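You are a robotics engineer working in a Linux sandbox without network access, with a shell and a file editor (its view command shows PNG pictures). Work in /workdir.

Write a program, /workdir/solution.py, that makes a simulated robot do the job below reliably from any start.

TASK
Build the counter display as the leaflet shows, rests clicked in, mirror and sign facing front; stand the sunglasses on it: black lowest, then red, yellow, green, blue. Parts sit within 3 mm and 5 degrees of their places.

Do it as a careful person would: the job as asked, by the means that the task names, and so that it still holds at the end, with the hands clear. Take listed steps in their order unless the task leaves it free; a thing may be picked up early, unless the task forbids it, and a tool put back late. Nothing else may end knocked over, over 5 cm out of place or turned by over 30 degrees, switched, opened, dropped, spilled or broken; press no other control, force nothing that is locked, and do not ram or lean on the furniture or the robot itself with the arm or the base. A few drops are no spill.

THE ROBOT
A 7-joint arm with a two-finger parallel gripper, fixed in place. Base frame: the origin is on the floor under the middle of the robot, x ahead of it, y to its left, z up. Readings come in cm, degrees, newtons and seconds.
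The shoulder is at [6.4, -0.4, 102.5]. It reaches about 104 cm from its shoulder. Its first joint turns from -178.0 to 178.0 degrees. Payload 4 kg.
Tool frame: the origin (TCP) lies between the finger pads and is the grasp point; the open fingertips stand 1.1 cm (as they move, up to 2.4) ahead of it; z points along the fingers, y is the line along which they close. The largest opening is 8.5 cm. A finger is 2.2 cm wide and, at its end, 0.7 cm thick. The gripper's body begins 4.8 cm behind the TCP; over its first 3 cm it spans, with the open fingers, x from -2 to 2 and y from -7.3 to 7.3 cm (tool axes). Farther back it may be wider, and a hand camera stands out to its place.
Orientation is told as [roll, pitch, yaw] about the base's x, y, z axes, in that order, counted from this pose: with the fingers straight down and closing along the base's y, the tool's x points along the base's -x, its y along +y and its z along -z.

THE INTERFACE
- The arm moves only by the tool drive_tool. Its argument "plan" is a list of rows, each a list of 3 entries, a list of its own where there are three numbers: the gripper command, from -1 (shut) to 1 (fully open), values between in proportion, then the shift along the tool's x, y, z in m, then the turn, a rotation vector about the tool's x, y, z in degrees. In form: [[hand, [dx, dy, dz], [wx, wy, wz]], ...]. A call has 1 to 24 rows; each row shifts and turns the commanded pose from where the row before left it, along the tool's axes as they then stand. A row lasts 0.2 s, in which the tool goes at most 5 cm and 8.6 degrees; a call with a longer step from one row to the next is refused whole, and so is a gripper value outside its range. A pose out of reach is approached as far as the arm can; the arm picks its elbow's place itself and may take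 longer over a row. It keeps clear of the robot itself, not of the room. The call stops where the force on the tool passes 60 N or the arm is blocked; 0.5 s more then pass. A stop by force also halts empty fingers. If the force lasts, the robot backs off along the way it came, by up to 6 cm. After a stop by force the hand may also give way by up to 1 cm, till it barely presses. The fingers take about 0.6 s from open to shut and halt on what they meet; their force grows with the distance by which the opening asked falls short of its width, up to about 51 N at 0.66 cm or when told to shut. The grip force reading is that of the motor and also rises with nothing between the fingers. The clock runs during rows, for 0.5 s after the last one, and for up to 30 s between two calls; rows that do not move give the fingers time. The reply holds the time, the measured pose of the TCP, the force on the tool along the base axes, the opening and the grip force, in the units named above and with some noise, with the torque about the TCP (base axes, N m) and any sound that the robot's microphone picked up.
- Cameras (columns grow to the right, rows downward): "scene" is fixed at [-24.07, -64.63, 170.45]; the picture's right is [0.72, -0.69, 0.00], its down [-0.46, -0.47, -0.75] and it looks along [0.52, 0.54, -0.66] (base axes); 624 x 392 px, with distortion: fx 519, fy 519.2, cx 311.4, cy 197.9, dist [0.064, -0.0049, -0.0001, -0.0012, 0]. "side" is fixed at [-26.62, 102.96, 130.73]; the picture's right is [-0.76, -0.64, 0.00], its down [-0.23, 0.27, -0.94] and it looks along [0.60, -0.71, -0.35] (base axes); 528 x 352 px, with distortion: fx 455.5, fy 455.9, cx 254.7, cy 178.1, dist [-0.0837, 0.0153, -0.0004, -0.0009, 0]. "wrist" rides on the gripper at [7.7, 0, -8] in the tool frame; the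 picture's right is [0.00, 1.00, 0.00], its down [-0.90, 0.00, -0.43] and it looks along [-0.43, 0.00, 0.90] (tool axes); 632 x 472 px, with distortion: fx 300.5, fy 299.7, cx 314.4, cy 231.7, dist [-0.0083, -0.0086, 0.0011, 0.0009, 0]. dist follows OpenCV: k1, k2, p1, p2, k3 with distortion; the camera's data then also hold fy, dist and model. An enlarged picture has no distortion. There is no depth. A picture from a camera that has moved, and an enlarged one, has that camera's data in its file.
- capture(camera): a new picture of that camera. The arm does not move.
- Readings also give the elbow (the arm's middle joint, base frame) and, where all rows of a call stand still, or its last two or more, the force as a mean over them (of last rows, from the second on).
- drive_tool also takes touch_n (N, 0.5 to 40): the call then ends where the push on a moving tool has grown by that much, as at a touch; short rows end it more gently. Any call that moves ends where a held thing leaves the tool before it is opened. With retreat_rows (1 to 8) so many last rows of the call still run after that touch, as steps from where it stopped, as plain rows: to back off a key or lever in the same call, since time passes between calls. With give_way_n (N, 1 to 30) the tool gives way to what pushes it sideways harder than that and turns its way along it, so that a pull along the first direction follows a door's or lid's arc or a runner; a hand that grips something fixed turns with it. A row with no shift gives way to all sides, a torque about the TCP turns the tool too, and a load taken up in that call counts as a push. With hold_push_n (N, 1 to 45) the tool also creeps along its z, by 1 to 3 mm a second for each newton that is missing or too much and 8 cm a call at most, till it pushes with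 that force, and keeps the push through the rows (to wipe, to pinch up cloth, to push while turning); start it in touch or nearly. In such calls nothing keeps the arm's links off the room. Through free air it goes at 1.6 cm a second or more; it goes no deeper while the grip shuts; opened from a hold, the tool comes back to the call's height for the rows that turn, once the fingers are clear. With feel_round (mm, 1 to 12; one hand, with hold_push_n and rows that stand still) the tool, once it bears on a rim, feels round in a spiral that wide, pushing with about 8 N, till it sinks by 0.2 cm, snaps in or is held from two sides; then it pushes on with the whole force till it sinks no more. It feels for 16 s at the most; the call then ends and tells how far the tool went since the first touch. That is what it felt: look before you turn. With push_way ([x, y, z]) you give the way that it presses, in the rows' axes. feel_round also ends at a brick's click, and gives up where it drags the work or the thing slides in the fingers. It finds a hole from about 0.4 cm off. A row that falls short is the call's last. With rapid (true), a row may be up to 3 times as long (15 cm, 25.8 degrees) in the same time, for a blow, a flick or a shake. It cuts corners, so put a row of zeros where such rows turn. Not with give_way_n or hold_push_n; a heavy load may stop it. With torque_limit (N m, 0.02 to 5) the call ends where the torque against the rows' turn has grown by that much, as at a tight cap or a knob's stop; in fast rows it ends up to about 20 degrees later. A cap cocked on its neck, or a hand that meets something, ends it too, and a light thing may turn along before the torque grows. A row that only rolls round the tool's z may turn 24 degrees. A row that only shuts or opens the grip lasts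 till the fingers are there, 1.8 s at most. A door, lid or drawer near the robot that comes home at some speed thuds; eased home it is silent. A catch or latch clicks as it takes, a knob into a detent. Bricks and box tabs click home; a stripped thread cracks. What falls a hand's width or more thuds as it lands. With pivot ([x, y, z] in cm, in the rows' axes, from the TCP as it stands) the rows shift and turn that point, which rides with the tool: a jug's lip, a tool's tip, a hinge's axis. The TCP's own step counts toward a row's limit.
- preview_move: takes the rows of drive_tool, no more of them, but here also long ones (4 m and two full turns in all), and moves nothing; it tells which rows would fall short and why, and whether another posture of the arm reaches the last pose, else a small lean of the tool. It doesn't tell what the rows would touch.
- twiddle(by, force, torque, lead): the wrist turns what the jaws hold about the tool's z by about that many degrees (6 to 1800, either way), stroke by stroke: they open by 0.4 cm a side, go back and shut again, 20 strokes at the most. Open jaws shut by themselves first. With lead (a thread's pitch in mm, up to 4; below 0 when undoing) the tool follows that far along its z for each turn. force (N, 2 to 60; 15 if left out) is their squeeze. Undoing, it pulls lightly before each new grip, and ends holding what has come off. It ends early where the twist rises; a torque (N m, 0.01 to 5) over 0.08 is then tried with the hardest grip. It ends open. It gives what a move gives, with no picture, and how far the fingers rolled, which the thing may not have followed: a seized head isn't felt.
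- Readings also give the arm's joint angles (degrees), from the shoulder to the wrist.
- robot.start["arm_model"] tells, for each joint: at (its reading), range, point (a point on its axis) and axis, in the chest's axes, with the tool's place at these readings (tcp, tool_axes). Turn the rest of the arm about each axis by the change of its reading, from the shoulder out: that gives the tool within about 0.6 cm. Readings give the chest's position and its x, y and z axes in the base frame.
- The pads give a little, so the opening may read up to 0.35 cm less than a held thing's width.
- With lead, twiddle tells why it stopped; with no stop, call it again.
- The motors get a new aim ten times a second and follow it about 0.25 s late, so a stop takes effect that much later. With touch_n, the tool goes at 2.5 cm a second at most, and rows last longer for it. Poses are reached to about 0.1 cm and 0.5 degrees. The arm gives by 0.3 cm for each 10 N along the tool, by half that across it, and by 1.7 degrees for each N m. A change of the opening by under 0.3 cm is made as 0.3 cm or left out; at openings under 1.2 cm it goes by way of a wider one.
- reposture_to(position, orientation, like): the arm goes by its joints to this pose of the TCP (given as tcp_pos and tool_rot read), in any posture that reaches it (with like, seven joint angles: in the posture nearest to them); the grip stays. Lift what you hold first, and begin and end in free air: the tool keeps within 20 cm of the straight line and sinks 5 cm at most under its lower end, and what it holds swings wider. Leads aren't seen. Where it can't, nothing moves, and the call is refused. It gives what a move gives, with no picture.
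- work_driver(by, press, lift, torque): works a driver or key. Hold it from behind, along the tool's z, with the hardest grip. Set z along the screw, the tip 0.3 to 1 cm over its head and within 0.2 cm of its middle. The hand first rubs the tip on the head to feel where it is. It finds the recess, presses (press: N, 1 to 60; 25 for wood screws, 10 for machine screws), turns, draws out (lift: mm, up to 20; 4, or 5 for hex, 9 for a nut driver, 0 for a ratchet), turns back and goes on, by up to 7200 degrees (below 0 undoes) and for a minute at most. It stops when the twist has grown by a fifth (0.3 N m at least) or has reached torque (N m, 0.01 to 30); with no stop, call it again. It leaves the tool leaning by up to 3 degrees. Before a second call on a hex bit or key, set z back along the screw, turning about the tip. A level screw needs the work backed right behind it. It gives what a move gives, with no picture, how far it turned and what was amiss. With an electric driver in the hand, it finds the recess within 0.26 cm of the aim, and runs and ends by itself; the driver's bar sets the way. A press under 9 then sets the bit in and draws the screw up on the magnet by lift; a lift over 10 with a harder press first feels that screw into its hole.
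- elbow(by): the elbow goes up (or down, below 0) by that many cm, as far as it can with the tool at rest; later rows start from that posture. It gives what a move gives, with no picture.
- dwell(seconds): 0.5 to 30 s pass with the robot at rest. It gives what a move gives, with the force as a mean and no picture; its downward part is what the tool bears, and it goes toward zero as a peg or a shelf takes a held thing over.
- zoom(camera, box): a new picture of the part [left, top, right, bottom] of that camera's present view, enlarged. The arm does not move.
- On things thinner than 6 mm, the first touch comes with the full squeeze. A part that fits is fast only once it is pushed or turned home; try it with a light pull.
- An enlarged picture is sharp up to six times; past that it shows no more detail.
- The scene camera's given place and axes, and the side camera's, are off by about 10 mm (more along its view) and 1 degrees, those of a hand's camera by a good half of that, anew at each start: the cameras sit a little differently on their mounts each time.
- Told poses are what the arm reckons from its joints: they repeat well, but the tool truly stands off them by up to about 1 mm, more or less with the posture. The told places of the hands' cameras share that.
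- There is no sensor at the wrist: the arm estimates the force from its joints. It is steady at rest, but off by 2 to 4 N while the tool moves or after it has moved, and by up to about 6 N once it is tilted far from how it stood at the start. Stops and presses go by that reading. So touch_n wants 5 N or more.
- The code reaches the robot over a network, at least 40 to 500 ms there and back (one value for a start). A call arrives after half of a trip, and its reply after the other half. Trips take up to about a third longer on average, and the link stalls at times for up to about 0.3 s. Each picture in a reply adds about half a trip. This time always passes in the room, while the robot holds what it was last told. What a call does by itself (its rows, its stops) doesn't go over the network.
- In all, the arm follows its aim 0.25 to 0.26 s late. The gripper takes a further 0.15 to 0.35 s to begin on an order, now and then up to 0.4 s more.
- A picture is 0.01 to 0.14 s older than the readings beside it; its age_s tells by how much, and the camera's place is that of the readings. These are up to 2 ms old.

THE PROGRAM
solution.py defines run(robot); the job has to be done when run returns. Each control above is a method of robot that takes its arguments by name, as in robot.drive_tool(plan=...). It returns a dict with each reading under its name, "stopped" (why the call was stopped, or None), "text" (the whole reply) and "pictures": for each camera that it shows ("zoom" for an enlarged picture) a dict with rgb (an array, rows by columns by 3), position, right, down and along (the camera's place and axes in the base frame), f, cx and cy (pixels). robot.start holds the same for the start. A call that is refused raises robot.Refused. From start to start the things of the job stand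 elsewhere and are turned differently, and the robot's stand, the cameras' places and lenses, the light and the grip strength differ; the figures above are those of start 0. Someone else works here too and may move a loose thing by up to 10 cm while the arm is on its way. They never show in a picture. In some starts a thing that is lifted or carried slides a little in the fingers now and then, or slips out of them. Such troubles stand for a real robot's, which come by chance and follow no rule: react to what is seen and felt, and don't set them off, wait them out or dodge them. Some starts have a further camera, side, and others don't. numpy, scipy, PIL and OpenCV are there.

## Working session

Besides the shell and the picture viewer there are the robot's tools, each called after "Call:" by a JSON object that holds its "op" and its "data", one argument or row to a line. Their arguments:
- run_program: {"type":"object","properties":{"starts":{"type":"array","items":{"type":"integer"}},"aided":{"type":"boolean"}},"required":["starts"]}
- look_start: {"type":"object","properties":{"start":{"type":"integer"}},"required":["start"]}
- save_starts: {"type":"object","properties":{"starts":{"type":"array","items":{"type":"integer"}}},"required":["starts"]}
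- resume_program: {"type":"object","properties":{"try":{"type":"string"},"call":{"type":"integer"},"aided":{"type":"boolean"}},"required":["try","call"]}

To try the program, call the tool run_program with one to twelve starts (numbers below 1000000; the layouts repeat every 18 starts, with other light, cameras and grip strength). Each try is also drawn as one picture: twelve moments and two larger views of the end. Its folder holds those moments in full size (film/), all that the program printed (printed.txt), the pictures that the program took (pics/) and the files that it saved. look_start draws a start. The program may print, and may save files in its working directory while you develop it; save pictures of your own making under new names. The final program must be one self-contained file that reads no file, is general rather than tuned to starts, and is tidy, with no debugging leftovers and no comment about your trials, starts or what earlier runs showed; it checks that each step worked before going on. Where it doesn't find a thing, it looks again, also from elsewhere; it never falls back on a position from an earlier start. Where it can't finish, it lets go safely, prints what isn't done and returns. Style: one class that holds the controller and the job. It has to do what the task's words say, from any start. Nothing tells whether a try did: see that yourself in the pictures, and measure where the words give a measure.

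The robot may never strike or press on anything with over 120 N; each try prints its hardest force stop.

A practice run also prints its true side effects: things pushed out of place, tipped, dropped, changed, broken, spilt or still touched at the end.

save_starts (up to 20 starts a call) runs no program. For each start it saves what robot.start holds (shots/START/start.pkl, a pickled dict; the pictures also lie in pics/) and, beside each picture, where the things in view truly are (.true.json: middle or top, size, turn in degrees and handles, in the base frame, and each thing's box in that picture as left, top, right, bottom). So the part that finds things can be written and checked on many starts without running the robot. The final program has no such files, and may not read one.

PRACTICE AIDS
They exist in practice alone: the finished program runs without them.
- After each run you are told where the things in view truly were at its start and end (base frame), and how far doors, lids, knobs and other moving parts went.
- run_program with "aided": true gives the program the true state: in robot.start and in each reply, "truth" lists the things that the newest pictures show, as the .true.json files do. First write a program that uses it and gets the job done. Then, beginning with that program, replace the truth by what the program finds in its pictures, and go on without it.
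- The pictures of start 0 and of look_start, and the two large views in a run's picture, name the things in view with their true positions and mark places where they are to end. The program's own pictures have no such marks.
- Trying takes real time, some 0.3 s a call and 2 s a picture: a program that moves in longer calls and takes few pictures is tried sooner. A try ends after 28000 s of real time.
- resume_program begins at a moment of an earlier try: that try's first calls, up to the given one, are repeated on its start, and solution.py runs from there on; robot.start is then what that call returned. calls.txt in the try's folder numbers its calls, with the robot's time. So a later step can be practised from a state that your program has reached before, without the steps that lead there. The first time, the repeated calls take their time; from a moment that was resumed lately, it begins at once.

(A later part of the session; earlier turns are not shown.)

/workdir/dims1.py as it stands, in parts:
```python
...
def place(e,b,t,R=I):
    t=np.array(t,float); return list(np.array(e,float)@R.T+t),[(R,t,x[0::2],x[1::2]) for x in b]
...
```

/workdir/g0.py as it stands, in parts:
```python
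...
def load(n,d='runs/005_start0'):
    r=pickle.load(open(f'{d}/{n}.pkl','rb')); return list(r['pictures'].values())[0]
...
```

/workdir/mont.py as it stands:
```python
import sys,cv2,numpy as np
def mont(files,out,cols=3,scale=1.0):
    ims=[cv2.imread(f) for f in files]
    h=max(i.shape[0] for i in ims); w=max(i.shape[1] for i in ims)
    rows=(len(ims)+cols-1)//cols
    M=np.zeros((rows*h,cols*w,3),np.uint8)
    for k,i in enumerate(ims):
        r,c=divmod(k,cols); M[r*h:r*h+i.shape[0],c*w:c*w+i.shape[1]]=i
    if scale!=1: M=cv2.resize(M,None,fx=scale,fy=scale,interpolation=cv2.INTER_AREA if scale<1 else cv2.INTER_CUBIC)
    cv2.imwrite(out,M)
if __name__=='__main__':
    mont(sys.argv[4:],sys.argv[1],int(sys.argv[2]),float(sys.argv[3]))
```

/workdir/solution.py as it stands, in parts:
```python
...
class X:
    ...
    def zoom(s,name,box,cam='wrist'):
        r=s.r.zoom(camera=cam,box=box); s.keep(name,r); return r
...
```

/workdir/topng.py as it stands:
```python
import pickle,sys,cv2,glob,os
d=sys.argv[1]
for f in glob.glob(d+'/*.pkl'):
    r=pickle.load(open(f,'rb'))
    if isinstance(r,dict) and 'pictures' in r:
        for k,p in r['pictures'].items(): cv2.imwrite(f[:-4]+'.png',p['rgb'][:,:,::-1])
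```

View /workdir/runs/011_start0/film.png

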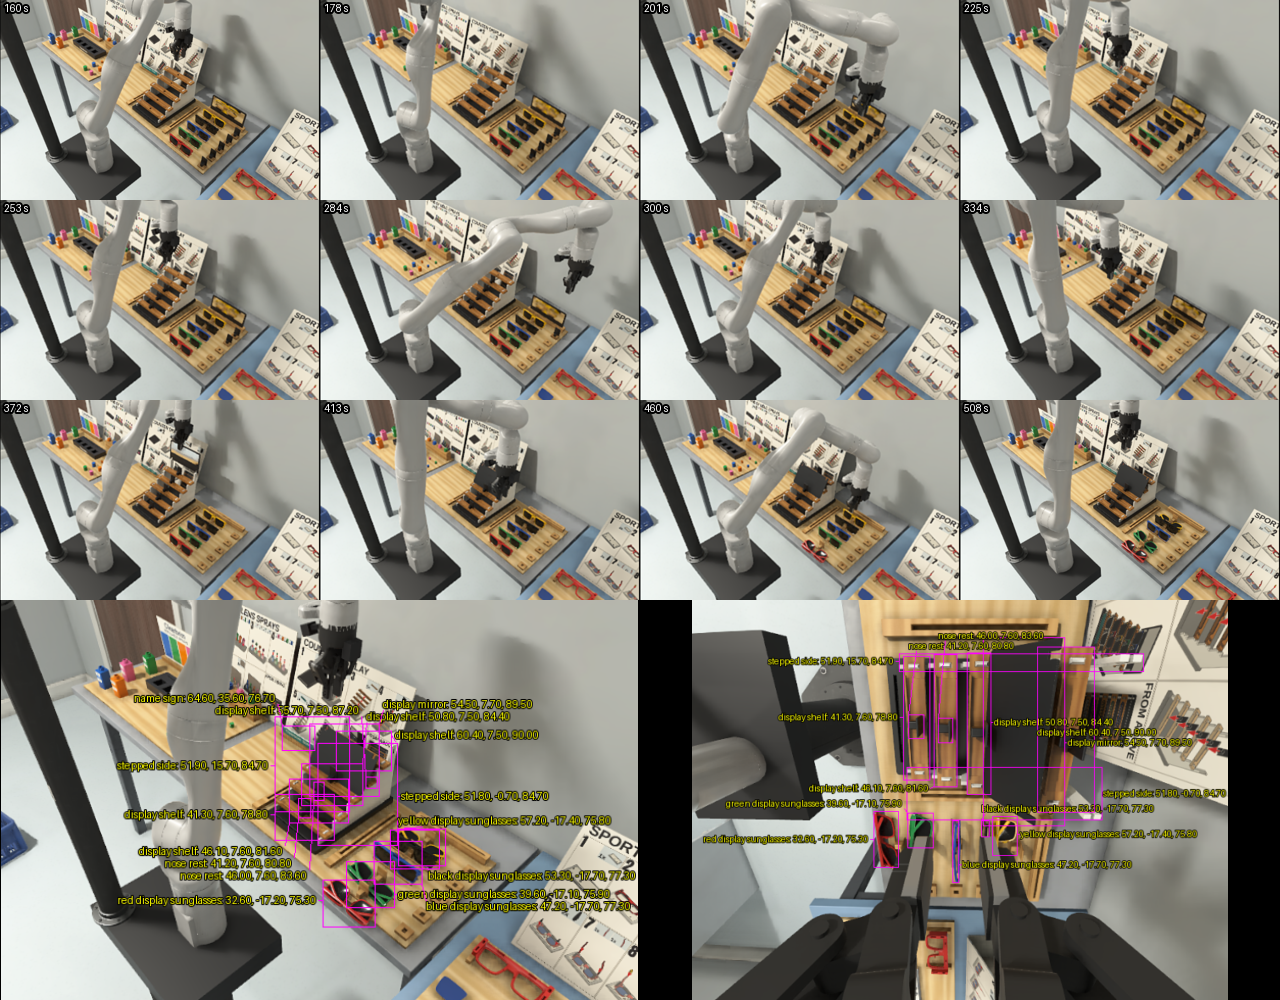

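```bash
cd /workdir && python3 topng.py runs/011_start0 && ls runs/011_start0/*.png && cd runs/011_start0 && python3 ../../mont.py ../../v/a.png 3 0.8 n0*.png n1*.png n2*.png m0*.png m1*.png mir0*.png g0*.png g1*.png sc*.png
```

```text
runs/011_start0/end.png
runs/011_start0/film.png
runs/011_start0/g0.png
runs/011_start0/g1.png
runs/011_start0/gl0.png
runs/011_start0/gl1.png
runs/011_start0/gl2.png
runs/011_start0/m0.png
runs/011_start0/m1.png
runs/011_start0/mir0.png
runs/011_start0/n0.png
runs/011_start0/n1.png
runs/011_start0/n2.png
runs/011_start0/n3.png
runs/011_start0/sc.png
```

View /workdir/v/a.png

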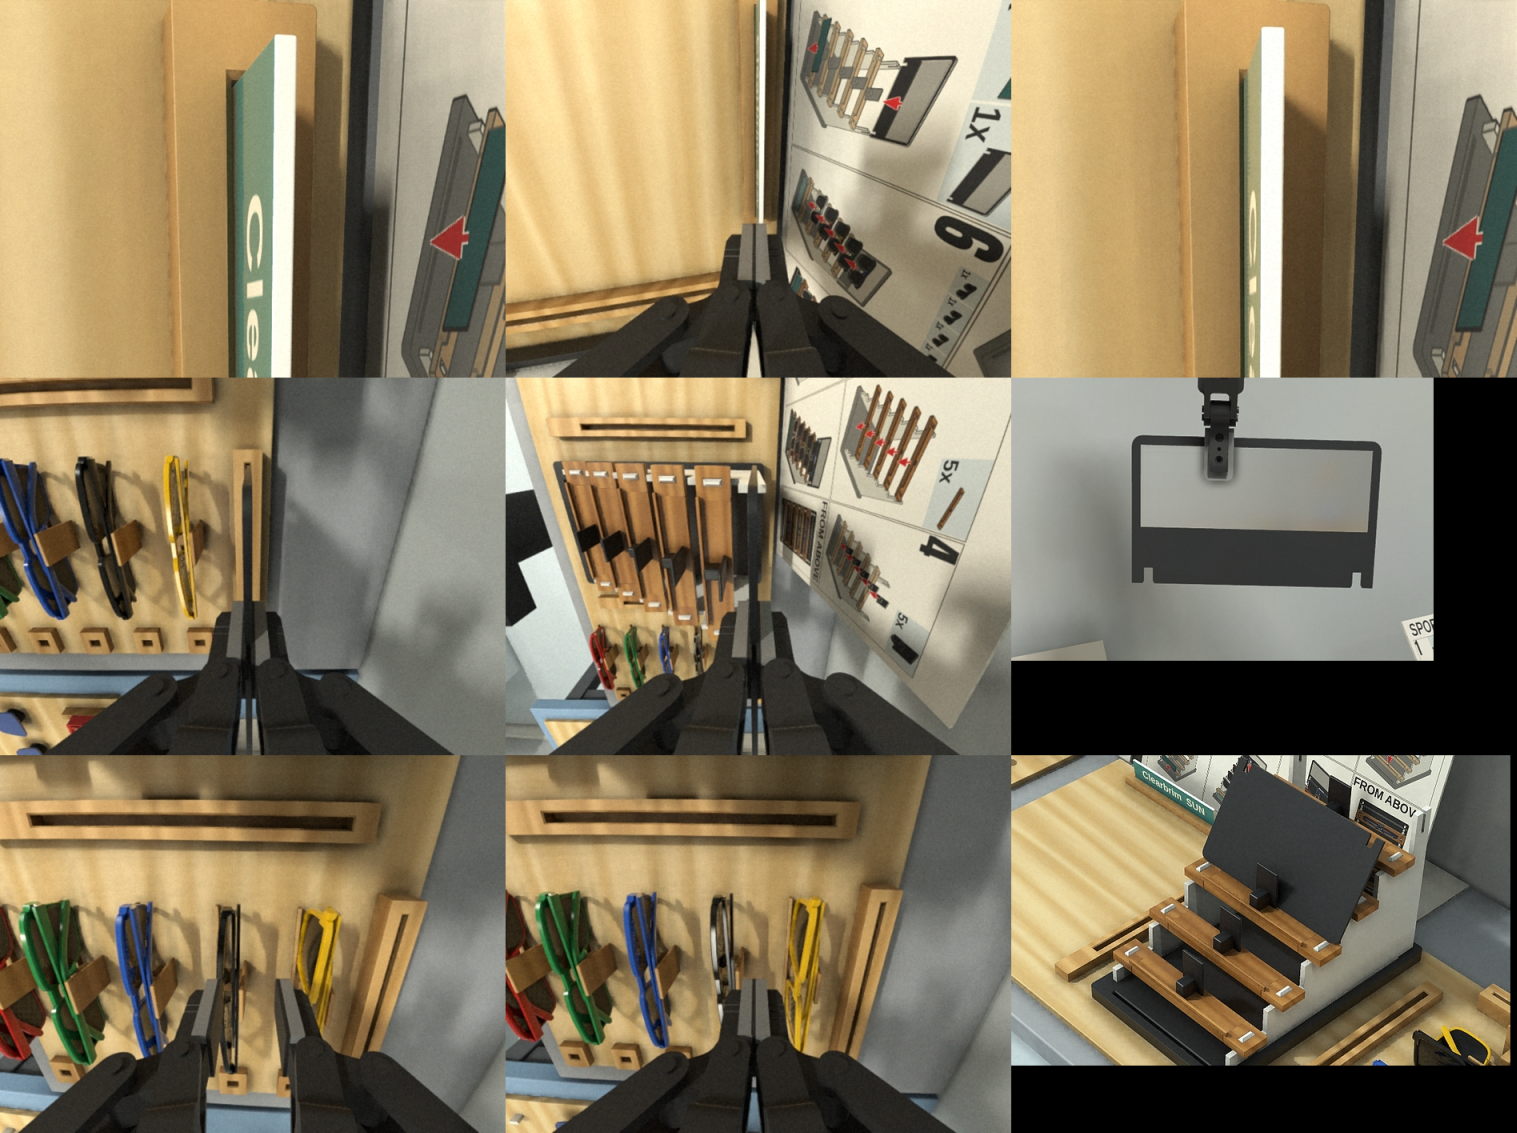

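```bash
cd /workdir
ls runs/*/ | tr '\n' ' ' | cut -c1-2500; echo; cat dims2.py | head -60; python3 -c "
import json;d=json.load(open([__import__('glob').glob('shots/0/pics/*scene*.true.json')][0][0]));print(json.dumps(d)[:900])"
```

```text
runs/002_start1/: pics  runs/003_start0/: calls.txt film film.png leaf.pkl leafz.pkl left.pkl pics printed.txt right.pkl solution.py top.pkl  runs/004_start0/: calls.txt film film.png leaf.pkl leaf.png leaf0.pkl leaf0.png leaf1.pkl leaf1.png leaf2.pkl leaf2.png leaf3.pkl leaf3.png leaf4.pkl leaf4.png leaf5.pkl leaf5.png leaf6.pkl leaf6.png leaf7.pkl leaf7.png pics printed.txt solution.py  runs/005_start0/: bA.pkl bA.png bA0.pkl bA0.png bA1.pkl bA1.png bA2.pkl bA2.png bA3.pkl bA3.png bA4.pkl bA4.png bA5.pkl bA5.png calls.txt film film.png gB.pkl gB.png gB0.pkl gB0.png gB1.pkl gB1.png gD.pkl gD.png gD0.pkl gD0.png gD1.pkl gD1.png mC.pkl mC.png mC0.pkl mC0.png mD0.pkl mD0.png pics printed.txt rC.pkl rC.png rC0.pkl rC0.png rC1.pkl rC1.png sA.pkl sA.png sA0.pkl sA0.png sA1.pkl sA1.png sA2.pkl sA2.png sA3.pkl sA3.png sA4.pkl sA4.png shA.pkl shA.png shA0.pkl shA0.png shA1.pkl shA1.png shA2.pkl shA2.png solution.py  runs/006_start0/: calls.txt film film.png grip-0.7.pkl grip-0.7.png grip-1.pkl grip-1.png grip0.pkl grip0.png pics printed.txt solution.py  runs/007_start0/: calls.txt film film.png m_grip.pkl m_grip.png m_pre.pkl m_pre.png m_scene.pkl m_scene.png m_up.pkl m_up.png n_grip.pkl n_grip.png n_pre.pkl n_pre.png n_side.pkl n_side.png n_up.pkl n_up.png pics printed.txt r_grip.pkl r_grip.png r_pre.pkl r_pre.png r_scene.pkl r_scene.png r_up.pkl r_up.png s_at.pkl s_at.png s_grip.pkl s_grip.png s_pre.pkl s_pre.png s_scene.pkl s_scene.png s_side.pkl s_side.png s_up.pkl s_up.png solution.py  runs/008_start0/: calls.txt film film.png front_3.pkl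 front_open.pkl front_shut.pkl l0.pkl l1.pkl l2.pkl pics printed.txt side_shut.pkl solution.py  runs/009_start0/: calls.txt film film.png pics printed.txt sc.pkl sc.png sh0.pkl sh0.png sh4.pkl sh4.png shelves.pkl shelves.png sides.pkl sides.png solution.py  runs/010_start0/: calls.txt film film.png pics printed.txt rest0.pkl rest0.png rest1.pkl rest1.png rests.pkl rests.png sc.pkl sc.png solution.py  runs/011_start0/: calls.txt end.pkl end.png film film.png g0.pkl g0.png g1.pkl g1.png gl0.pkl gl0.png gl1.pkl gl1.png gl2.pkl gl2.png m0.pkl m0.png m1.pkl m1.png mir0.pkl mir0.png n0.pkl n0.png n1.pkl n1.png n2.pkl n2.png n3.pkl n3.png pics printed.txt sc.pkl sc.png solution.py 

from dims1 import *
par=json.load(open('par1.json'))
par.update(lipL=7.0,sy=8.25,bW=19.0,bx=50.2,gx=-13.4,sx0=-8.65,sx1=11.75,by=7.5)
d='runs/005_start0/'
names='sA0 sA1 sA2 sA3 sA4 shA0 shA1 shA2 bA0 bA1 bA2 bA3 bA4 bA5 gB1 rC0 gD1 sA shA bA'.split()
V=[]
for n in names:
    v=loadv(d+n+'.pkl'); v['g']=n.rstrip('012345'); V.append(v)
for n in('top','left','right'):
    v=loadv('runs/003_start0/%s.pkl'%n); v['g']=n; V.append(v)
prior={}
G=[]
for g in sorted({v['g'] for v in V}):
    for i in range(3): k='%s_%d'%(g,i); par[k]=0; prior[k]=.03; G.append(k)
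M=['m%d'%i for i in range(6)]
fixed={'mf','s1x','s1z','hL','hW','sH','sL','rz','tabc','st','s1y'}
free=[k for k in par if k not in fixed]
for k in free: prior.setdefault(k,.3)
par,sd,mm=solve(V,build,par,free,[.25,.2,.15,.15,.1,.1,.07,.07,.05,.05],prior)
print(', '.join('%s=%.3f'%(k,par[k]) for k in sd))
E,B=build(par)
ims=[draw(v,mm(par,v),E,B) for v in V]
cv2.imwrite('v/a.png',np.vstack([np.hstack([ims[i] for i in r]) for r in([3,5,6],[8,12,7],[14,15,16])]))
json.dump(par,open('par2.json','w'))
{"time_s": 0.0, "things": [{"name": "stepped side", "centre": [50.1, 21.2, 84.3], "size": [0.6, 26.0, 18.6], "yaw": -90.0, "tilt": 0, "foot_top_z": [75.0, 93.6], "box": [249, 109, 322, 201]}, {"name": "stepped side", "centre": [50.1, -6.2, 84.3], "size": [0.6, 26.0, 18.6], "yaw": -90.0, "tilt": 0, "foot_top_z": [75.0, 93.6], "box": [321, 154, 400, 256]}, {"name": "display shelf", "centre": [34.8, 35.5, 75.6], "size": [19.0, 3.0, 1.5], "yaw": -90.0, "tilt": 0, "foot_top_z": [74.9, 76.4], "box": [206, 170, 237, 201]}, {"name": "black display sunglasses", "centre": [53.1, -17.7, 77.3], "size": [13.6, 1.1, 4.8], "yaw": -90.0, "tilt": 4, "foot_top_z": [74.9, 79.8], "box": [382, 225, 428, 264]}, {"name": "display shelf", "centre": [40.8, 35.5, 75.6], "size": [19.0, 3.0, 1.5], "yaw": -90.0, "tilt": 0, "foot_top_z": [74.9, 76.4], "box": [206, 154, 254, 191]}, {"name": "red display sunglasses", "
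```

```bash
cd /workdir/runs/005_start0 && python3 ../../mont.py ../../v/a.png 3 0.85 gB.png gB0.png gB1.png gD.png gD0.png gD1.png rC0.png rC1.png mC0.png; cat ../../par2.json | python3 -c "
import json,sys;d=json.load(sys.stdin);print({k:round(v,3) for k,v in d.items() if '_' not in k})"; sed -n 1,60p ../../dims1.py
```

```text
{'m0': 0.066, 'm1': -0.153, 'm2': 0.571, 'm3': 0.05, 'm4': 0.311, 'm5': 0.204, 'mf': 0, 'tg': 1.2, 'pitch': 4.806, 'z1': 2.846, 'rise': 2.814, 'tabx': 2.406, 'tabw': 1.621, 'tabh': 0.971, 'tabc': 0.12, 'sH': 18.6, 'slx': 11.995, 'slw': 0.353, 'slz': 16.34, 'sL': 13, 'st': 0.6, 's1x': 50.1, 's1y': 21.2, 's1z': 75.0, 's1r': -0.365, 's2y': -6.14, 's2r': 0.045, 'bL': 29.033, 'bW': 19.028, 'sx0': -8.661, 'sx1': 11.498, 'sy': 8.14, 'sw': 0.716, 'gx': -13.366, 'gw': 0.495, 'gl': 14.331, 'bx': 50.334, 'by': 7.544, 'bz': 76.682, 'hT': 1.035, 'hW': 3, 'hL': 19, 'lipL': 7.014, 'lipW': 0.261, 'lipH': 1.62, 'hx': 0.001, 'hw': 1.65, 'hy': 8.247, 'hl': 0.705, 'cx': -0.096, 'cw': 1.015, 'cl': 0.997, 'px0': 0.862, 'px1': 1.01, 'pw': 2.794, 'ph': 4.252, 'kx0': -0.789, 'kw': 1.06, 'kh': 1.897, 'rz': 75.9}
from fitlib import *
import json
I=np.eye(3)
def place(e,b,t,R=I):
    t=np.array(t,float); return list(np.array(e,float)@R.T+t),[(R,t,x[0::2],x[1::2]) for x in b]
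def side(p):
    pts=[(-13,p['tg'])]; B=[]
    for k in range(5):
        x=-13+k*p['pitch']; z=p['z1']+k*p['rise']; c=x+p['tabx']; w=p['tabw']/2; h=p['tabh']; ch=p['tabc']
        pts+=[(x,z),(c-w,z),(c-w,z+h-ch),(c-w+ch,z+h),(c+w-ch,z+h),(c+w,z+h-ch),(c+w,z),(x+p['pitch'],z)]
        B+=[(x,13,-.3,.3,p['tg'],z),(c-w,c+w,-.3,.3,z-.1,z+h-ch)]
    x=-13+5*p['pitch']; H=p['sH']; c=p['slx']; w=p['slw']/2
    pts+=[(x,H),(c-w,H),(c-w,p['slz']),(c+w,p['slz']),(c+w,H),(p['sL'],H),(p['sL'],p['tg'])]
    B+=[(x,c-w,-.3,.3,1.2,H),(c+w,13,-.3,.3,1.2,H),(x,13,-.3,.3,1.2,p['slz'])]
    E=[]
    t=p['st']/2
    for y in(-t,t): E+=loop([(a,y,b) for a,b in pts])[:-1]
    E+=[((a,-t,b),(a,t,b)) for a,b in pts]
    return E,B
def base(p):
    z=0; L=p['bL']/2; W=p['bW']/2
    E=[((-L+.6,s*W,z),(L-.6,s*W,z)) for s in(-1,1)]+[((s*L,-W+.6,z),(s*L,W-.6,z)) for s in(-1,1)]
    for s in(-1,1): E+=rect(p['sx0'],p['sx1'],s*p['sy']-p['sw']/2,s*p['sy']+p['sw']/2,z)
    E+=rect(p['gx']-p['gw']/2,p['gx']+p['gw']/2,-p['gl']/2,p['gl']/2,z)
    return E,[(-L,L,-W,W,-1.6,0)]
def shelf(p):
    z=p['hT']; W=p['hW']/2; L=p['hL']/2
    E=rect(-W,W,-L,L,z)[:3]+[((-W,s*p['lipL'],z),(-W,s*L,z)) for s in(-1,1)]
    for s in(-1,1): E+=rect(p['hx']-p['hw']/2,p['hx']+p['hw']/2,s*p['hy']-p['hl']/2,s*p['hy']+p['hl']/2,z)
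    E+=rect(p['cx']-p['cw']/2,p['cx']+p['cw']/2,-p['cl']/2,p['cl']/2,z)
    E+=rect(-W,-W+p['lipW'],-p['lipL'],p['lipL'],p['lipH'])
    return E,[(-W,W,-L,L,0,z),(-W,-W+p['lipW'],-p['lipL'],p['lipL'],0,p['lipH'])]
def rest(p):
    a=(p['px0'],p['px1'],-p['pw']/2,p['pw']/2,0,p['ph']); b=(p['kx0'],p['px0'],-p['kw']/2,p['kw']/2,0,p['kh'])
    return boxe(*a)+boxe(*b),[a,b]
def build(p):
    E=[];B=[]
    def add(m,t,R=I):
        e,b=place(*m,t,R); E.extend(e); B.extend(b)
    add(side(p),[p['s1x'],p['s1y'],p['s1z']],Rot.from_euler('x',p['s1r'],degrees=True).as_matrix())
    add(side(p),[p['s1x'],p['s2y'],p['s1z']],Rot.from_euler('x',p['s2r'],degrees=True).as_matrix())
    add(base(p),[p['bx'],p['by'],p['bz']])
    for k in range(5): add(shelf(p),[34.8+6*k,35.5,74.9])
    add(rest(p),[35.3,-30.5,p['rz']])
    return np.array(E),B
par=dict(m0=0,m1=0,m2=0,m3=0,m4=0,m5=0,mf=0,tg=1.2,pitch=4.8,z1=2.8,rise=2.8,tabx=2.4,tabw=1.6,tabh=.9,tabc=.12,sH=18.6,slx=12,slw=.36,slz=16.2,sL=13,st=.6,
 s1x=50.1,s1y=21.2,s1z=75.,s1r=0,s2y=-6.2,s2r=0,bL=29,bW=19,sx0=-8.6,sx1=11.8,sy=8.2,sw=.88,gx=-13.4,gw=.58,gl=14.4,bx=50,by=7.5,bz=76.5,
 hT=.9,hW=3,hL=19,lipL=6.6,lipW=.25,lipH=1.5,hx=0,hw=1.7,hy=8.2,hl=.7,cx=-.1,cw=1.26,cl=1.06,px0=.7,px1=1.0,pw=2.8,ph=4.1,kx0=-1,kw=1.2,kh=2.0,rz=75.9)
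if __name__=='__main__':
    d='runs/005_start0/'
    names='sA sA0 sA1 sA2 sA3 sA4 shA shA0 shA1 shA2 bA bA0 bA1 bA2 bA3 bA4 bA5 gB1 rC0 gD1'.split()
    V=[]
    for n in names:
        v=loadv(d+n+'.pkl'); v['g']=n.rstrip('012345'); V.append(v)
    W=[loadv('runs/003_start0/%s.pkl'%n) for n in('top','left','right')]
    for v,n in zip(W,('top','left','right')): v['g']=n
    M=['m%d'%i for i in range(6)]
    par,sd,mm=solve([V[0],V[6],V[10]]+W,build,par,M+['bx','by','bz'],[.8,.6,.5,.4,.3,.3,.2,.2])
    print({k:round(par[k],3) for k in sd})
    E,B=build(par)
```

View /workdir/v/a.png

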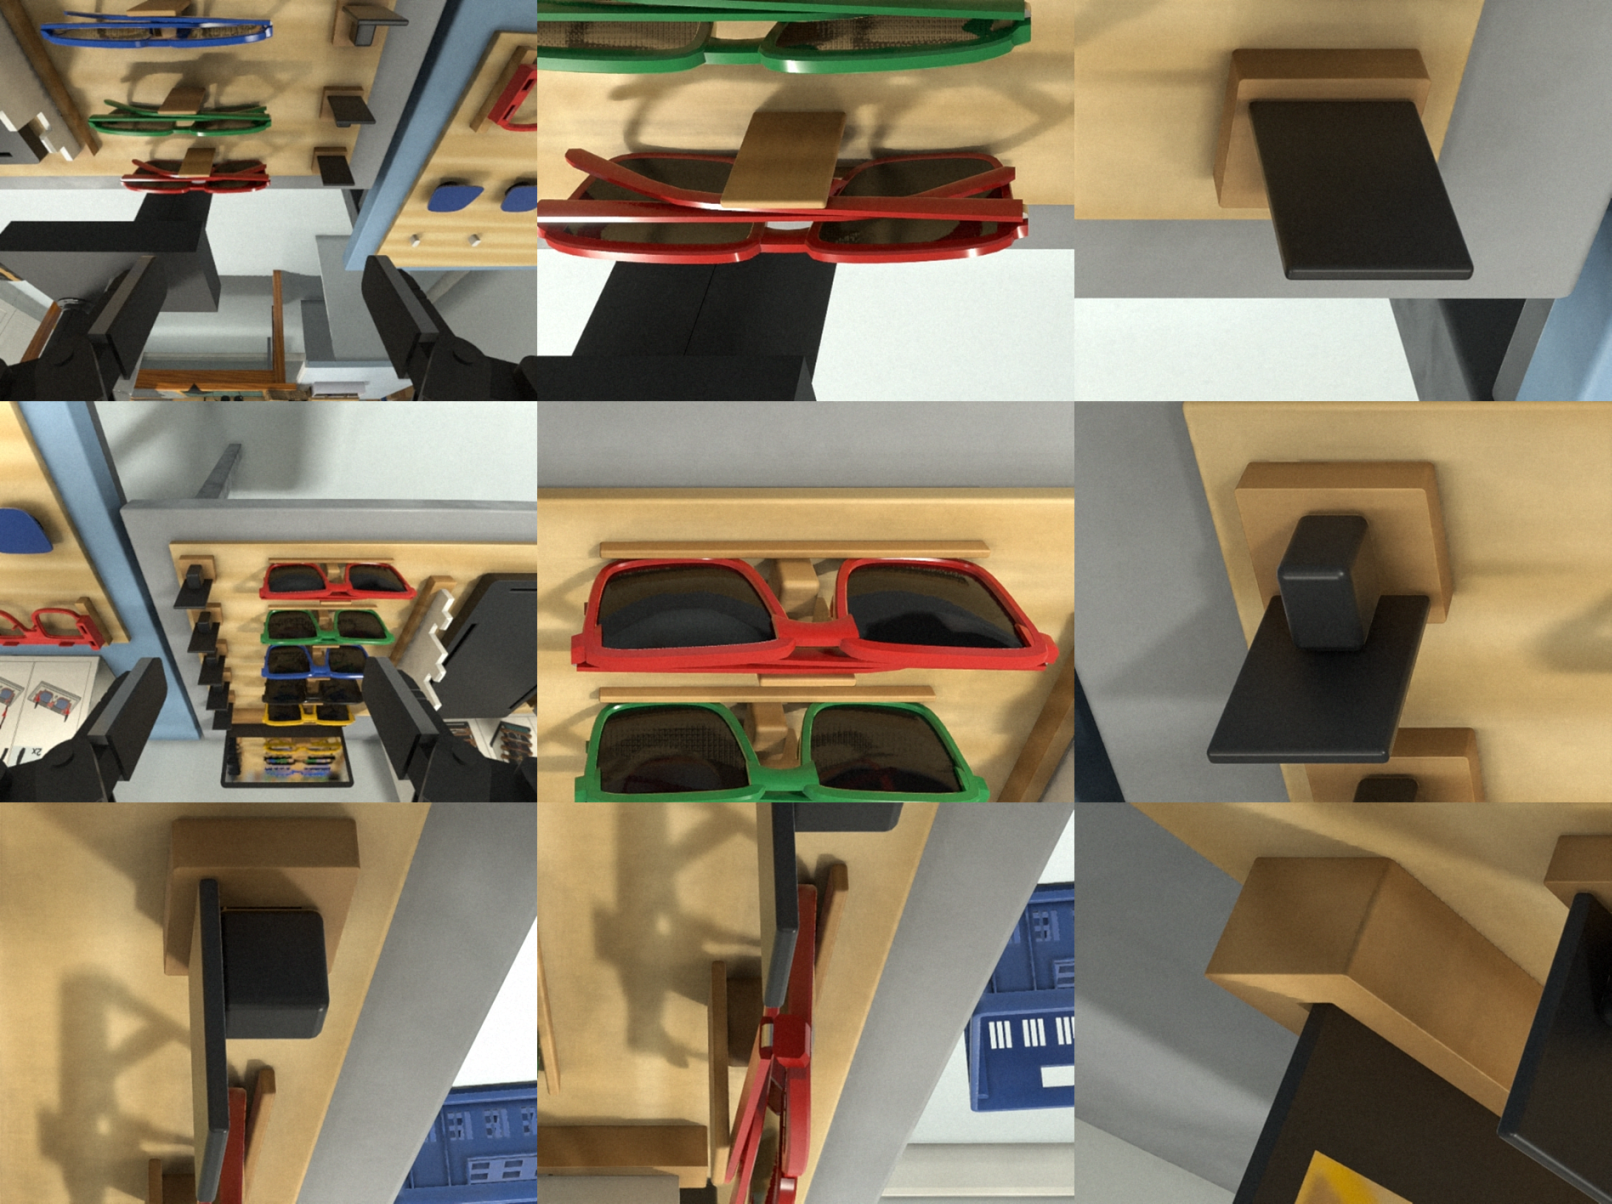

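```bash
cd /workdir && ls shots/1/pics; python3 - <<'E'
import pickle,numpy as np,cv2
ims=[]
for s in [1,2,4,5,8,9,10,11,14,15,17,13]:
    d=pickle.load(open(f'shots/{s}/start.pkl','rb')); im=d['pictures']['wrist']['rgb'][:,:,::-1].copy()
    im=cv2.resize(im,None,fx=.62,fy=.62,interpolation=cv2.INTER_AREA); cv2.putText(im,str(s),(5,20),0,.7,(0,0,255),2); ims.append(im)
    print(s,d['tcp_pos'],d['tool_rot'],d['joint angles'],d['pictures']['scene']['position'])
cv2.imwrite('v/a.png',np.vstack([np.hstack(ims[i:i+4]) for i in (0,4,8)]))
print(d['arm_model'])
E
```

```text
000_scene.json
000_scene.png
000_scene.true.json
000_side.json
000_side.png
000_side.true.json
000_wrist.json
000_wrist.png
000_wrist.true.json
1 [52.59, -13.62, 100.64] [0.0, 0.0, 0.0] [9.6, 29.4, 42.5, 81.4, -19.9, 76.9, -146.3] [ -1.34  69.77 196.71]
2 [38.14, 26.15, 108.95] [0.1, -0.2, 0.1] [28.6, 14.6, -13.9, 82.0, 3.6, 83.7, 137.6] [  4.1  -55.73 149.85]
4 [29.2, 33.6, 104.61] [0.1, 0.0, 0.0] [53.0, 14.3, -2.8, 89.9, 0.7, 75.8, 124.1] [-11.37 -54.33 183.72]
5 [44.59, 26.04, 107.8] [0.0, 0.0, 0.0] [23.2, 22.4, -16.7, 73.7, 6.3, 84.9, 140.8] [ 12.56 -30.18 163.8 ]
8 [46.48, 28.11, 102.24] [0.0, 0.0, 0.0] [26.6, 27.1, -13.0, 76.2, 6.0, 77.3, 140.5] [ -2.12 -50.65 135.97]
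9 [48.24, 2.62, 107.42] [0.0, 0.0, 0.0] [-35.0, 25.3, -59.6, 81.7, 21.7, 85.2, 156.0] [-24.7   89.45 152.07]
10 [46.36, -28.36, 105.01] [0.0, 0.0, 0.0] [-17.7, 26.8, 29.3, 73.3, -12.9, 83.1, -134.1] [ 22.2   98.39 178.15]
11 [42.46, 17.65, 104.03] [0.1, -0.1, -0.3] [-1.5, 17.5, -36.5, 90.5, 10.7, 75.4, 143.3] [ -7.77 -47.61 151.78]
14 [45.35, 2.63, 105.26] [0.0, 0.0, 0.0] [129.8, -43.6, 80.5, 93.0, 43.0, 94.3, 131.3] [ 12.87  61.9  160.55]
15 [47.72, 25.95, 105.8] [0.0, 0.0, 0.0] [21.3, 26.4, -17.6, 71.2, 7.8, 83.5, 142.0] [  9.84  79.08 135.05]
17 [25.06, 33.71, 99.69] [0.1, 0.0, 0.0] [59.7, 13.7, -0.7, 100.2, 0.1, 66.1, 119.5] [ 18.55 -31.47 163.35]
13 [39.58, 23.42, 109.65] [0.0, 0.1, -0.1] [18.7, 14.6, -21.4, 81.3, 5.3, 85.1, 140.0] [ 19.8  -35.66 162.19]
{'at': [18.67, 14.61, -21.44, 81.27, 5.27, 85.14, 139.98], 'range': [[-175.0, 175.0], [-126.0, 126.0], [-175.0, 175.0], [2.0, 145.0], [-175.0, 175.0], [-117.0, 117.0], [-175.0, 175.0]], 'point': [[6.0, 0.0, -12.84], [6.17, -0.51, 0.0], [11.4, 0.59, 20.36], [16.03, 2.78, 40.77], [31.55, 16.6, 39.06], [39.63, 23.39, 38.15], [39.6, 23.4, 21.41]], 'axis': [[0.0, 0.0, 1.0], [-0.3202, 0.9474, 0.0], [-0.239, -0.0808, -0.9677], [-0.6332, 0.7685, 0.0922], [-0.7639, -0.6397, 0.0852], [-0.6419, 0.7668, 0.0007], [0.0009, -0.0002, 1.0]], 'slides': [False, False, False, False, False, False, False], 'tcp': [39.59, 23.41, 7.2], 'tool_axes': [[-1.0, 0.0014, 0.0009], [0.0014, 1.0, 0.0002], [-0.0009, 0.0002, -1.0]]}
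```

View /workdir/v/a.png

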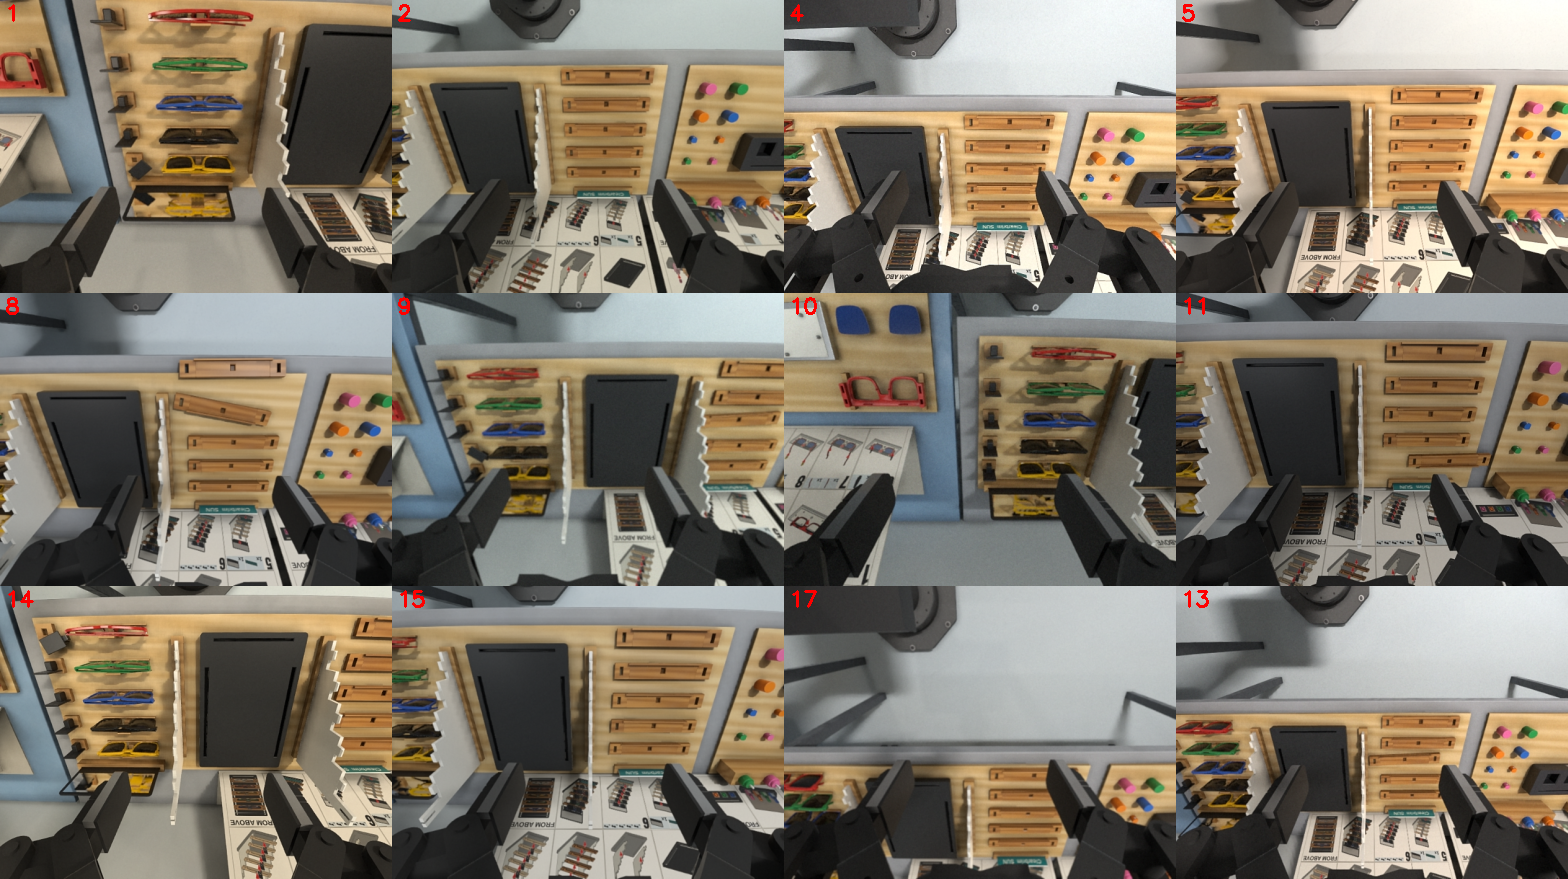

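```bash
mkdir -p /workdir/src && cd /workdir/src && cat > a_geo.py <<'E'
"""Builds the counter display and stands the sunglasses on it.

Lengths are in cm, angles in degrees, poses are 4x4 matrices. The frame of every part has x
toward the back of the display, y to the left and z up when the part is in its place.
"""
from types import SimpleNamespace as Record

import cv2
import numpy as np
from scipy.spatial.transform import Rotation

# ---------------------------------------------------------------------------- geometry


def shift(x=0.0, y=0.0, z=0.0):
    pose = np.eye(4)
    pose[:3, 3] = x, y, z
    return pose


def spin(vector):
    """The pose that turns by a rotation vector given in radians."""
    pose = np.eye(4)
    pose[:3, :3] = cv2.Rodrigues(np.array(vector, float))[0]
    return pose


def turn(axis, degrees):
    return spin(np.eye(3)["xyz".index(axis)] * np.radians(degrees))


def about(point, motion):
    """The motion, carried out about a point instead of the origin."""
    return shift(*point) @ motion @ shift(*-np.array(point, float))


def inverse(pose):
    return np.linalg.inv(pose)


def apply(pose, points):
    return np.asarray(points, float) @ pose[:3, :3].T + pose[:3, 3]


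def rotation_vector(pose):
    return Rotation.from_matrix(pose[:3, :3]).as_rotvec()


def difference(a, b):
    """Distance and angle between two poses."""
    angle = np.degrees(np.linalg.norm(rotation_vector(inverse(a) @ b)))
    return np.linalg.norm(a[:3, 3] - b[:3, 3]), angle


def boxes(*spans):
    """Boxes from (x0, x1, y0, y1, z0, z1), each as the matrix that maps the unit cube onto it."""
    result = np.tile(np.eye(4), (len(spans), 1, 1))
    for box, span in zip(result, spans):
        low, high = np.array(span[0::2], float), np.array(span[1::2], float)
        box[:3, :3] = np.diag(np.abs(high - low) / 2)
        box[:3, 3] = (high + low) / 2
    return result


def clearance(bodies, obstacles, limit=2.0):
    """For each set of boxes in bodies, its gap to the obstacles (negative inside), up to limit."""
    gaps = np.full(len(bodies), limit)
    centre, extent = bodies[..., :3, 3], np.abs(bodies[..., :3, :3]).sum(-1)
    middle, size = obstacles[:, :3, 3], np.abs(obstacles[:, :3, :3]).sum(-1)
    low, high = (centre - extent).min((0, 1)) - limit, (centre + extent).max((0, 1)) + limit
    near = ((middle + size > low) & (middle - size < high)).all(1)
    obstacles, middle, size = obstacles[near], middle[near], size[near]
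    apart = np.abs(centre[:, :, None] - middle) - extent[:, :, None] - size
    body, piece, other = np.nonzero((apart < limit).all(-1))
    if len(body):
        a, b = bodies[body, piece, :3].swapaxes(1, 2), obstacles[other, :3].swapaxes(1, 2)
        crossed = np.cross(a[:, :3, None], b[:, None, :3]).reshape(-1, 9, 3)
        axes = np.concatenate([a[:, :3], b[:, :3], crossed], 1)
        axes /= np.maximum(np.linalg.norm(axes, axis=2, keepdims=True), 1e-9)
        spans = np.abs(axes @ np.concatenate([a[:, :3], b[:, :3]], 1).swapaxes(1, 2)).sum(2)
        gap = np.abs((axes * (a[:, 3] - b[:, 3])[:, None]).sum(2)) - spans
        np.minimum.at(gaps, body, np.where(spans > 1e-3, gap, -np.inf).max(1))
    return gaps


def hidden(eye, points, solids, skin=0.03):
    """Which points lie behind one of the solid boxes, seen from the eye."""
    half = np.linalg.norm(solids[:, :3, :3], axis=1)
    axes = solids[:, :3, :3] / half[:, None]
    origin = np.einsum("bi,bij->bj", eye - solids[:, :3, 3], axes)[:, None]
    ray = (points - eye) @ axes
    ray[np.abs(ray) < 1e-9] = 1e-9
    half = np.maximum(half - skin, 1e-3)[:, None]
    first, second = (-half - origin) / ray, (half - origin) / ray
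    enter, leave = np.minimum(first, second).max(2), np.maximum(first, second).min(2)
    return ((enter < leave) & (enter < 1) & (leave > 0)).any(0)


# ---------------------------------------------------------------------------- the hand

DOWN = np.diag([-1.0, 1.0, -1.0, 1.0])


def tip_ahead(width):
    """How far the fingertips stand ahead of the TCP at this opening."""
    return np.sqrt(5.75 ** 2 - (width / 2 - 0.57) ** 2) - 3.32


def hand_boxes(width):
    """The hand at this opening, in the tool frame. The first four boxes are the fingers."""
    def link(start, end, radius, half_x):
        way = end - start
        length = np.linalg.norm(way)
        return (shift(0, *start) @ turn("x", np.degrees(np.arctan2(way[1], way[0])))
                @ boxes((-half_x, half_x, -radius / 2, length + radius / 2, -radius, radius)))

    inner, tip = width / 2, tip_ahead(width)
    pivot = np.array([inner + 0.75, tip - 4.45])
    outer = pivot + (1.8, -0.65)
    swing = 0.8 * (1 - width / 8.5) - 0.13
    knuckle = np.array([3.06 + 3.18 * np.cos(swing), -8.37 + 3.18 * np.sin(swing)])
    finger = boxes((-1.1, 1.1, inner, inner + 0.7, tip - 3.75, tip),
                   (-1.1, 1.1, inner + 0.7, inner + 1.3, tip - 4.4, tip - 0.65))
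    links = np.concatenate([link(pivot + (0.2, 0.7), outer, 0.55, 1.4),
                            link(outer, knuckle, 0.55, 1.2),
                            link(knuckle, np.array([3.06, -8.37]), 0.65, 1.2),
                            link(pivot, np.array([1.32, -7.77]), 0.55, 1.95)])
    body = boxes((-2, 2, -4.2, 4.2, -10.2, -4.8), (-3.75, 3.75, -3.75, 3.75, -14, -8.3),
                 (-5.4, -3.1, -1.5, 1.5, -12.2, -8.3), (3, 7.6, -4.8, 4.8, -16.4, -14.1),
                 (-4.6, 4.6, -4.6, 4.6, -36, -14), (3.7, 9.7, -1.4, 1.4, -11.7, -8.3))
    other = turn("z", 180)
    return np.concatenate([finger, other @ finger, links, other @ links, body])


def attitude(pose):
    """Splits a tool orientation into its lean from the vertical and its turn about it."""
    axis = np.cross([0, 0, -1], pose[:3, 2])
    angle = np.arccos(np.clip(-pose[2, 2], -1, 1))
    lean = axis * angle / max(np.linalg.norm(axis), 1e-9)
    upright = spin(-lean) @ pose @ DOWN
    return lean, np.degrees(np.arctan2(upright[1, 0], upright[0, 0]))
E
cat > ../xm.py <<'E'
def tool(yaw,phi=0,th=0): return turn('y',-phi)@turn('x',th)@turn('z',yaw)@DOWN
def at(p,R): return shift(*p)@R
import pickle
STD=('t','tcp_pos','tool_rot','force','moment','width','grip_force','joint angles','elbow','chest position','chest axes',"joints allow a turn about the tool's z of",'mean force')
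class X:
    def __init__(s,robot):
        s.r=robot; s.take(robot.start); s.w=s.last['width']
        s.cams={k:v for k,v in robot.start.get('pictures',{}).items()}
    def take(s,r):
        s.last=r; T=shift(*r['tcp_pos']); T[:3,:3]=Rotation.from_euler('xyz',r['tool_rot'],degrees=True).as_matrix(); s.T=T@DOWN; s.aim=s.T
    def show(s,tag):
        r=s.last; print(tag,r['tcp_pos'],r['tool_rot'],'F',r['force'],'w',r['width'],[l[:60] for l in r['text'].split('\n') if l.split(':')[0] not in STD])
    def go(s,G,w=None,step=4.0,tag=None,keep=False,**kw):
        if w is not None: s.w=w
        A=s.aim; g=max(-1,min(1,s.w/4.25-1)); d,a=difference(A,G); n=int(max(1,np.ceil(d/step),np.ceil(a/(2*step)))); rv=rotation_vector(inverse(A)@G)
        P=[]
        for i in range(n+1):
            T=A@spin(rv*i/n); T[:3,3]=A[:3,3]+(G[:3,3]-A[:3,3])*i/n; P.append(T)
        rows=[[g,list((inverse(a)@b)[:3,3]/100),list(np.degrees(rotation_vector(inverse(a)@b)))] for a,b in zip(P,P[1:])]+[[g,[0,0,0],[0,0,0]]]
        for i in range(0,len(rows),24):
            s.take(s.r.drive_tool(plan=rows[i:i+24],**kw))
            if s.last['stopped']: tag=tag or 'STOP'; break
        else:
            if keep: s.aim=G
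        if difference(s.T,G)[0]>.4 and not tag: tag='OFF %s'%np.round(G[:3,3],2)
        if tag: s.show(tag)
    def fine(s,G,**kw):
        s.go(G,**kw)
        for i in range(2):
            d,a=difference(s.T,G)
            if d<.08 and a<.35: break
            s.go(G)
    def by(s,*d,**kw): s.go(shift(*d)@s.aim,**kw)
    def grip(s,w,tag=None): s.go(s.aim,w=w,tag=tag,keep=True)
    def keep(s,name,rep):
        rep['T']=s.T; rep['w']=s.last['width']; pickle.dump(rep,open(name+'.pkl','wb'))
    def cap(s,name,cam='wrist'): s.keep(name,s.r.capture(camera=cam))
    def zoomat(s,name,P,half):
        p,R=s.T[:3,3],s.T[:3,:3]; C=R@np.array([[0,1,0],[-0.903,0,-0.43],[-0.43,0,0.903]]).T; c=p+R@np.array([7.7,0,-8])
        q=C.T@(np.array(P,float)-c); u=314.4+300.5*q[0]/q[2]; v=231.7+300.5*q[1]/q[2]; h=300.5*half/q[2]
        s.keep(name,s.r.zoom(camera='wrist',box=[int(max(0,u-h)),int(max(0,v-h*.747)),int(min(632,u+h)),int(min(472,v+h*.747))]))
    def fixzoom(s,name,cam,P,half):
        p=CAMS[cam]; d=np.array(P)-p[0]; z=d@p[3]
        u=p[5]+p[4]*(d@p[1])/z; v=p[6]+p[4]*(d@p[2])/z; h=p[4]*half/z; W,H=p[7:]
        s.keep(name,s.r.zoom(camera=cam,box=[int(max(0,u-h)),int(max(0,v-h*H/W)),int(min(W,u+h)),int(min(H,v+h*H/W))]))
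CAMS={'scene':(np.array([-24.07,-64.63,170.45]),[0.7198,-0.6942,0.0],[-0.4577,-0.4746,-0.7519],[0.5219,0.5412,-0.6593],519,311.4,197.9,624,392),
 'side':(np.array([-26.62,102.96,130.73]),[-0.7643,-0.6449,0.0],[-0.2279,0.2701,-0.9355],[0.6033,-0.715,-0.3534],455.5,254.7,178.1,528,352)}
def present(x,name,views,dz,half):
    c=CAMS['side'][0]; P=np.array([30.,35,118]); d=P-c; az=np.degrees(np.arctan2(d[1],d[0]))
    for i,a in enumerate(views):
        x.go(at(P,tool(az+a))); x.fixzoom('%s%d'%(name,i),'side',P-[0,0,dz],half)
E
cd /workdir && cat > e1.py <<'E'
def run(robot):
    x=X(robot)
    x.go(at([50,7.5,110],tool(-90)))
    # sign: lean 30, mismatch 9
    S=shift(64.7,35.5,75.0); c=np.array([0,-5,2.7]); G=shift(*c)@tool(-90,0,30)@shift(0,0,-1.5)
    Pk=S@about(c,turn('y',-9))@G
    x.go(shift(-6,0,18)@Pk,w=1.8); x.go(Pk@shift(0,0,-5)); x.cap('n0'); x.fine(Pk,step=1.5,tag='at'); x.grip(0,'grip')
    for i in range(3): x.by(0,0,.5,step=.15,tag='up',keep=True)
    x.by(-1,0,4,step=1.5); x.cap('n1'); x.by(-10,0,10)
    present(x,'sg',[-90],3,11)
    Pl=shift(36.9,7.5,76.5)@G
    x.go(shift(0,0,22)@Pl); x.fine(shift(0,0,.5)@Pl,step=3); x.cap('n3'); x.zoomat('n4',[36.9,12.5,76.5],4)
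    x.by(0,0,-1.9,step=.15,touch_n=8,tag='in')
    x.grip(1.2,'rel'); x.go(x.aim@shift(0,0,-6)); x.go(at([45,3.5,108],tool(-90)))
    # mirror: mismatch 8
    M=shift(64.9,-21,75.0); c=np.array([0,0,10]); G=shift(*c)@tool(-90)@shift(0,0,-1.2)
    Pk=M@about(c,turn('y',-8))@G
    x.go(shift(0,0,16)@Pk,w=2.2); x.go(Pk@shift(0,0,-5));x.cap('m0'); x.fine(Pk,step=1.5); x.grip(0,'grip')
    for i in range(3): x.by(0,0,.5,step=.15,tag='up',keep=True)
    x.by(0,0,3,step=1); x.cap('m1'); x.go(shift(-10,0,24)@Pk)
    present(x,'mir',[-90],5,13)
    Mg=shift(63.15,7.5,93.0); Pl=Mg@about([0,0,1],turn('y',-8))@G
    x.go(shift(-8,0,6)@Pl); x.fine(shift(0,0,1.4)@Pl,step=3); x.cap('m2'); x.zoomat('m3',[63.15,15.7,94],2.5)
    x.by(0,0,-1.3,step=.15,touch_n=8,tag='in'); x.zoomat('m4',[63.15,15.7,94],2.5); x.by(0,0,-.5,step=.1,touch_n=6,tag='in')
    x.fixzoom('m5','scene',[63,7.5,97],13)
    x.grip(1.0,'rel'); x.by(1.2,0,0,step=.1,tag='str'); x.fixzoom('m6','scene',[63,7.5,97],13);x.by(.4,0,0,step=.1,tag='str'); x.by(-.3,0,0,step=.1,tag='str')
    x.by(0,0,4); x.fixzoom('m7','scene',[63,7.5,97],13); x.go(at([50,0,112],tool(-90)))
    # glasses
    for k,xs in enumerate([53.1,35.1,59.1,41.1,47.1]):
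        c=np.array([0,-3.6,3.6]); G=shift(*c)@tool(-90)@shift(0,0,-1.0)
        Pk=shift(xs-.1,-17.7,74.9)@turn('y',4)@G
        x.go(shift(0,0,26)@Pk,w=2.8); x.go(Pk@shift(0,0,-6))
        if k==0: x.cap('g0')
        x.fine(Pk,step=1.5); x.grip(0,'grip'); x.go(x.aim@shift(0,0,-5),step=1.5)
        if k==0: x.cap('g1')
        x.go(shift(-3,0,28)@Pk)
        if k==1: present(x,'gl',[0,-90,-270],3,10)
        t=-20 if k==4 else 0
        Pl=shift(40.6+4.8*k-.1,7.5,79+2.8*k)@turn('y',t)@G
        x.go(at([Pl[0,3]-4,3.9,110],tool(-90,-t))); x.go(Pl@shift(0,0,-6)); x.fine(Pl@shift(0,0,-2.5),step=1.5)
        if k in(0,4): x.cap('h%d'%k)
        x.go(Pl@shift(0,0,-.1),step=.2,touch_n=6,tag='in'); x.grip(2.0)
        x.by(.5 if k<4 else 1.9,0,0,step=.1,touch_n=6,tag='push')
        if k==4: x.fixzoom('h5','scene',[59.8,7.5,93],11)
        x.by(-.3,0,0); x.go(x.aim@shift(0,0,-7),step=1.5); x.go(at([x.T[0,3]-4,3.9,110],tool(-90)))
    x.go(at([48,7.5,112],tool(-90))); x.cap('end')
    x.fixzoom('sc','scene',[50,7.5,86],24)
E
cat src/a_geo.py xm.py e1.py > solution.py; python3 -c "
import solution as s,numpy as np
print(s.tip_ahead(0),s.tip_ahead(3),s.tip_ahead(8.5)); h=s.hand_boxes(0); print(np.round(h[:,:3,3]+np.abs(h[:,:3,:3]).sum(2),2)[4:8])"
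```

```text
2.4016780755299405 2.3542929074907657 1.098155723828666
[[ 1.4   3.11 -0.75]
 [ 1.2   6.15 -2.14]
 [ 1.2   6.21 -5.68]
 [ 1.95  1.89 -1.72]]
```

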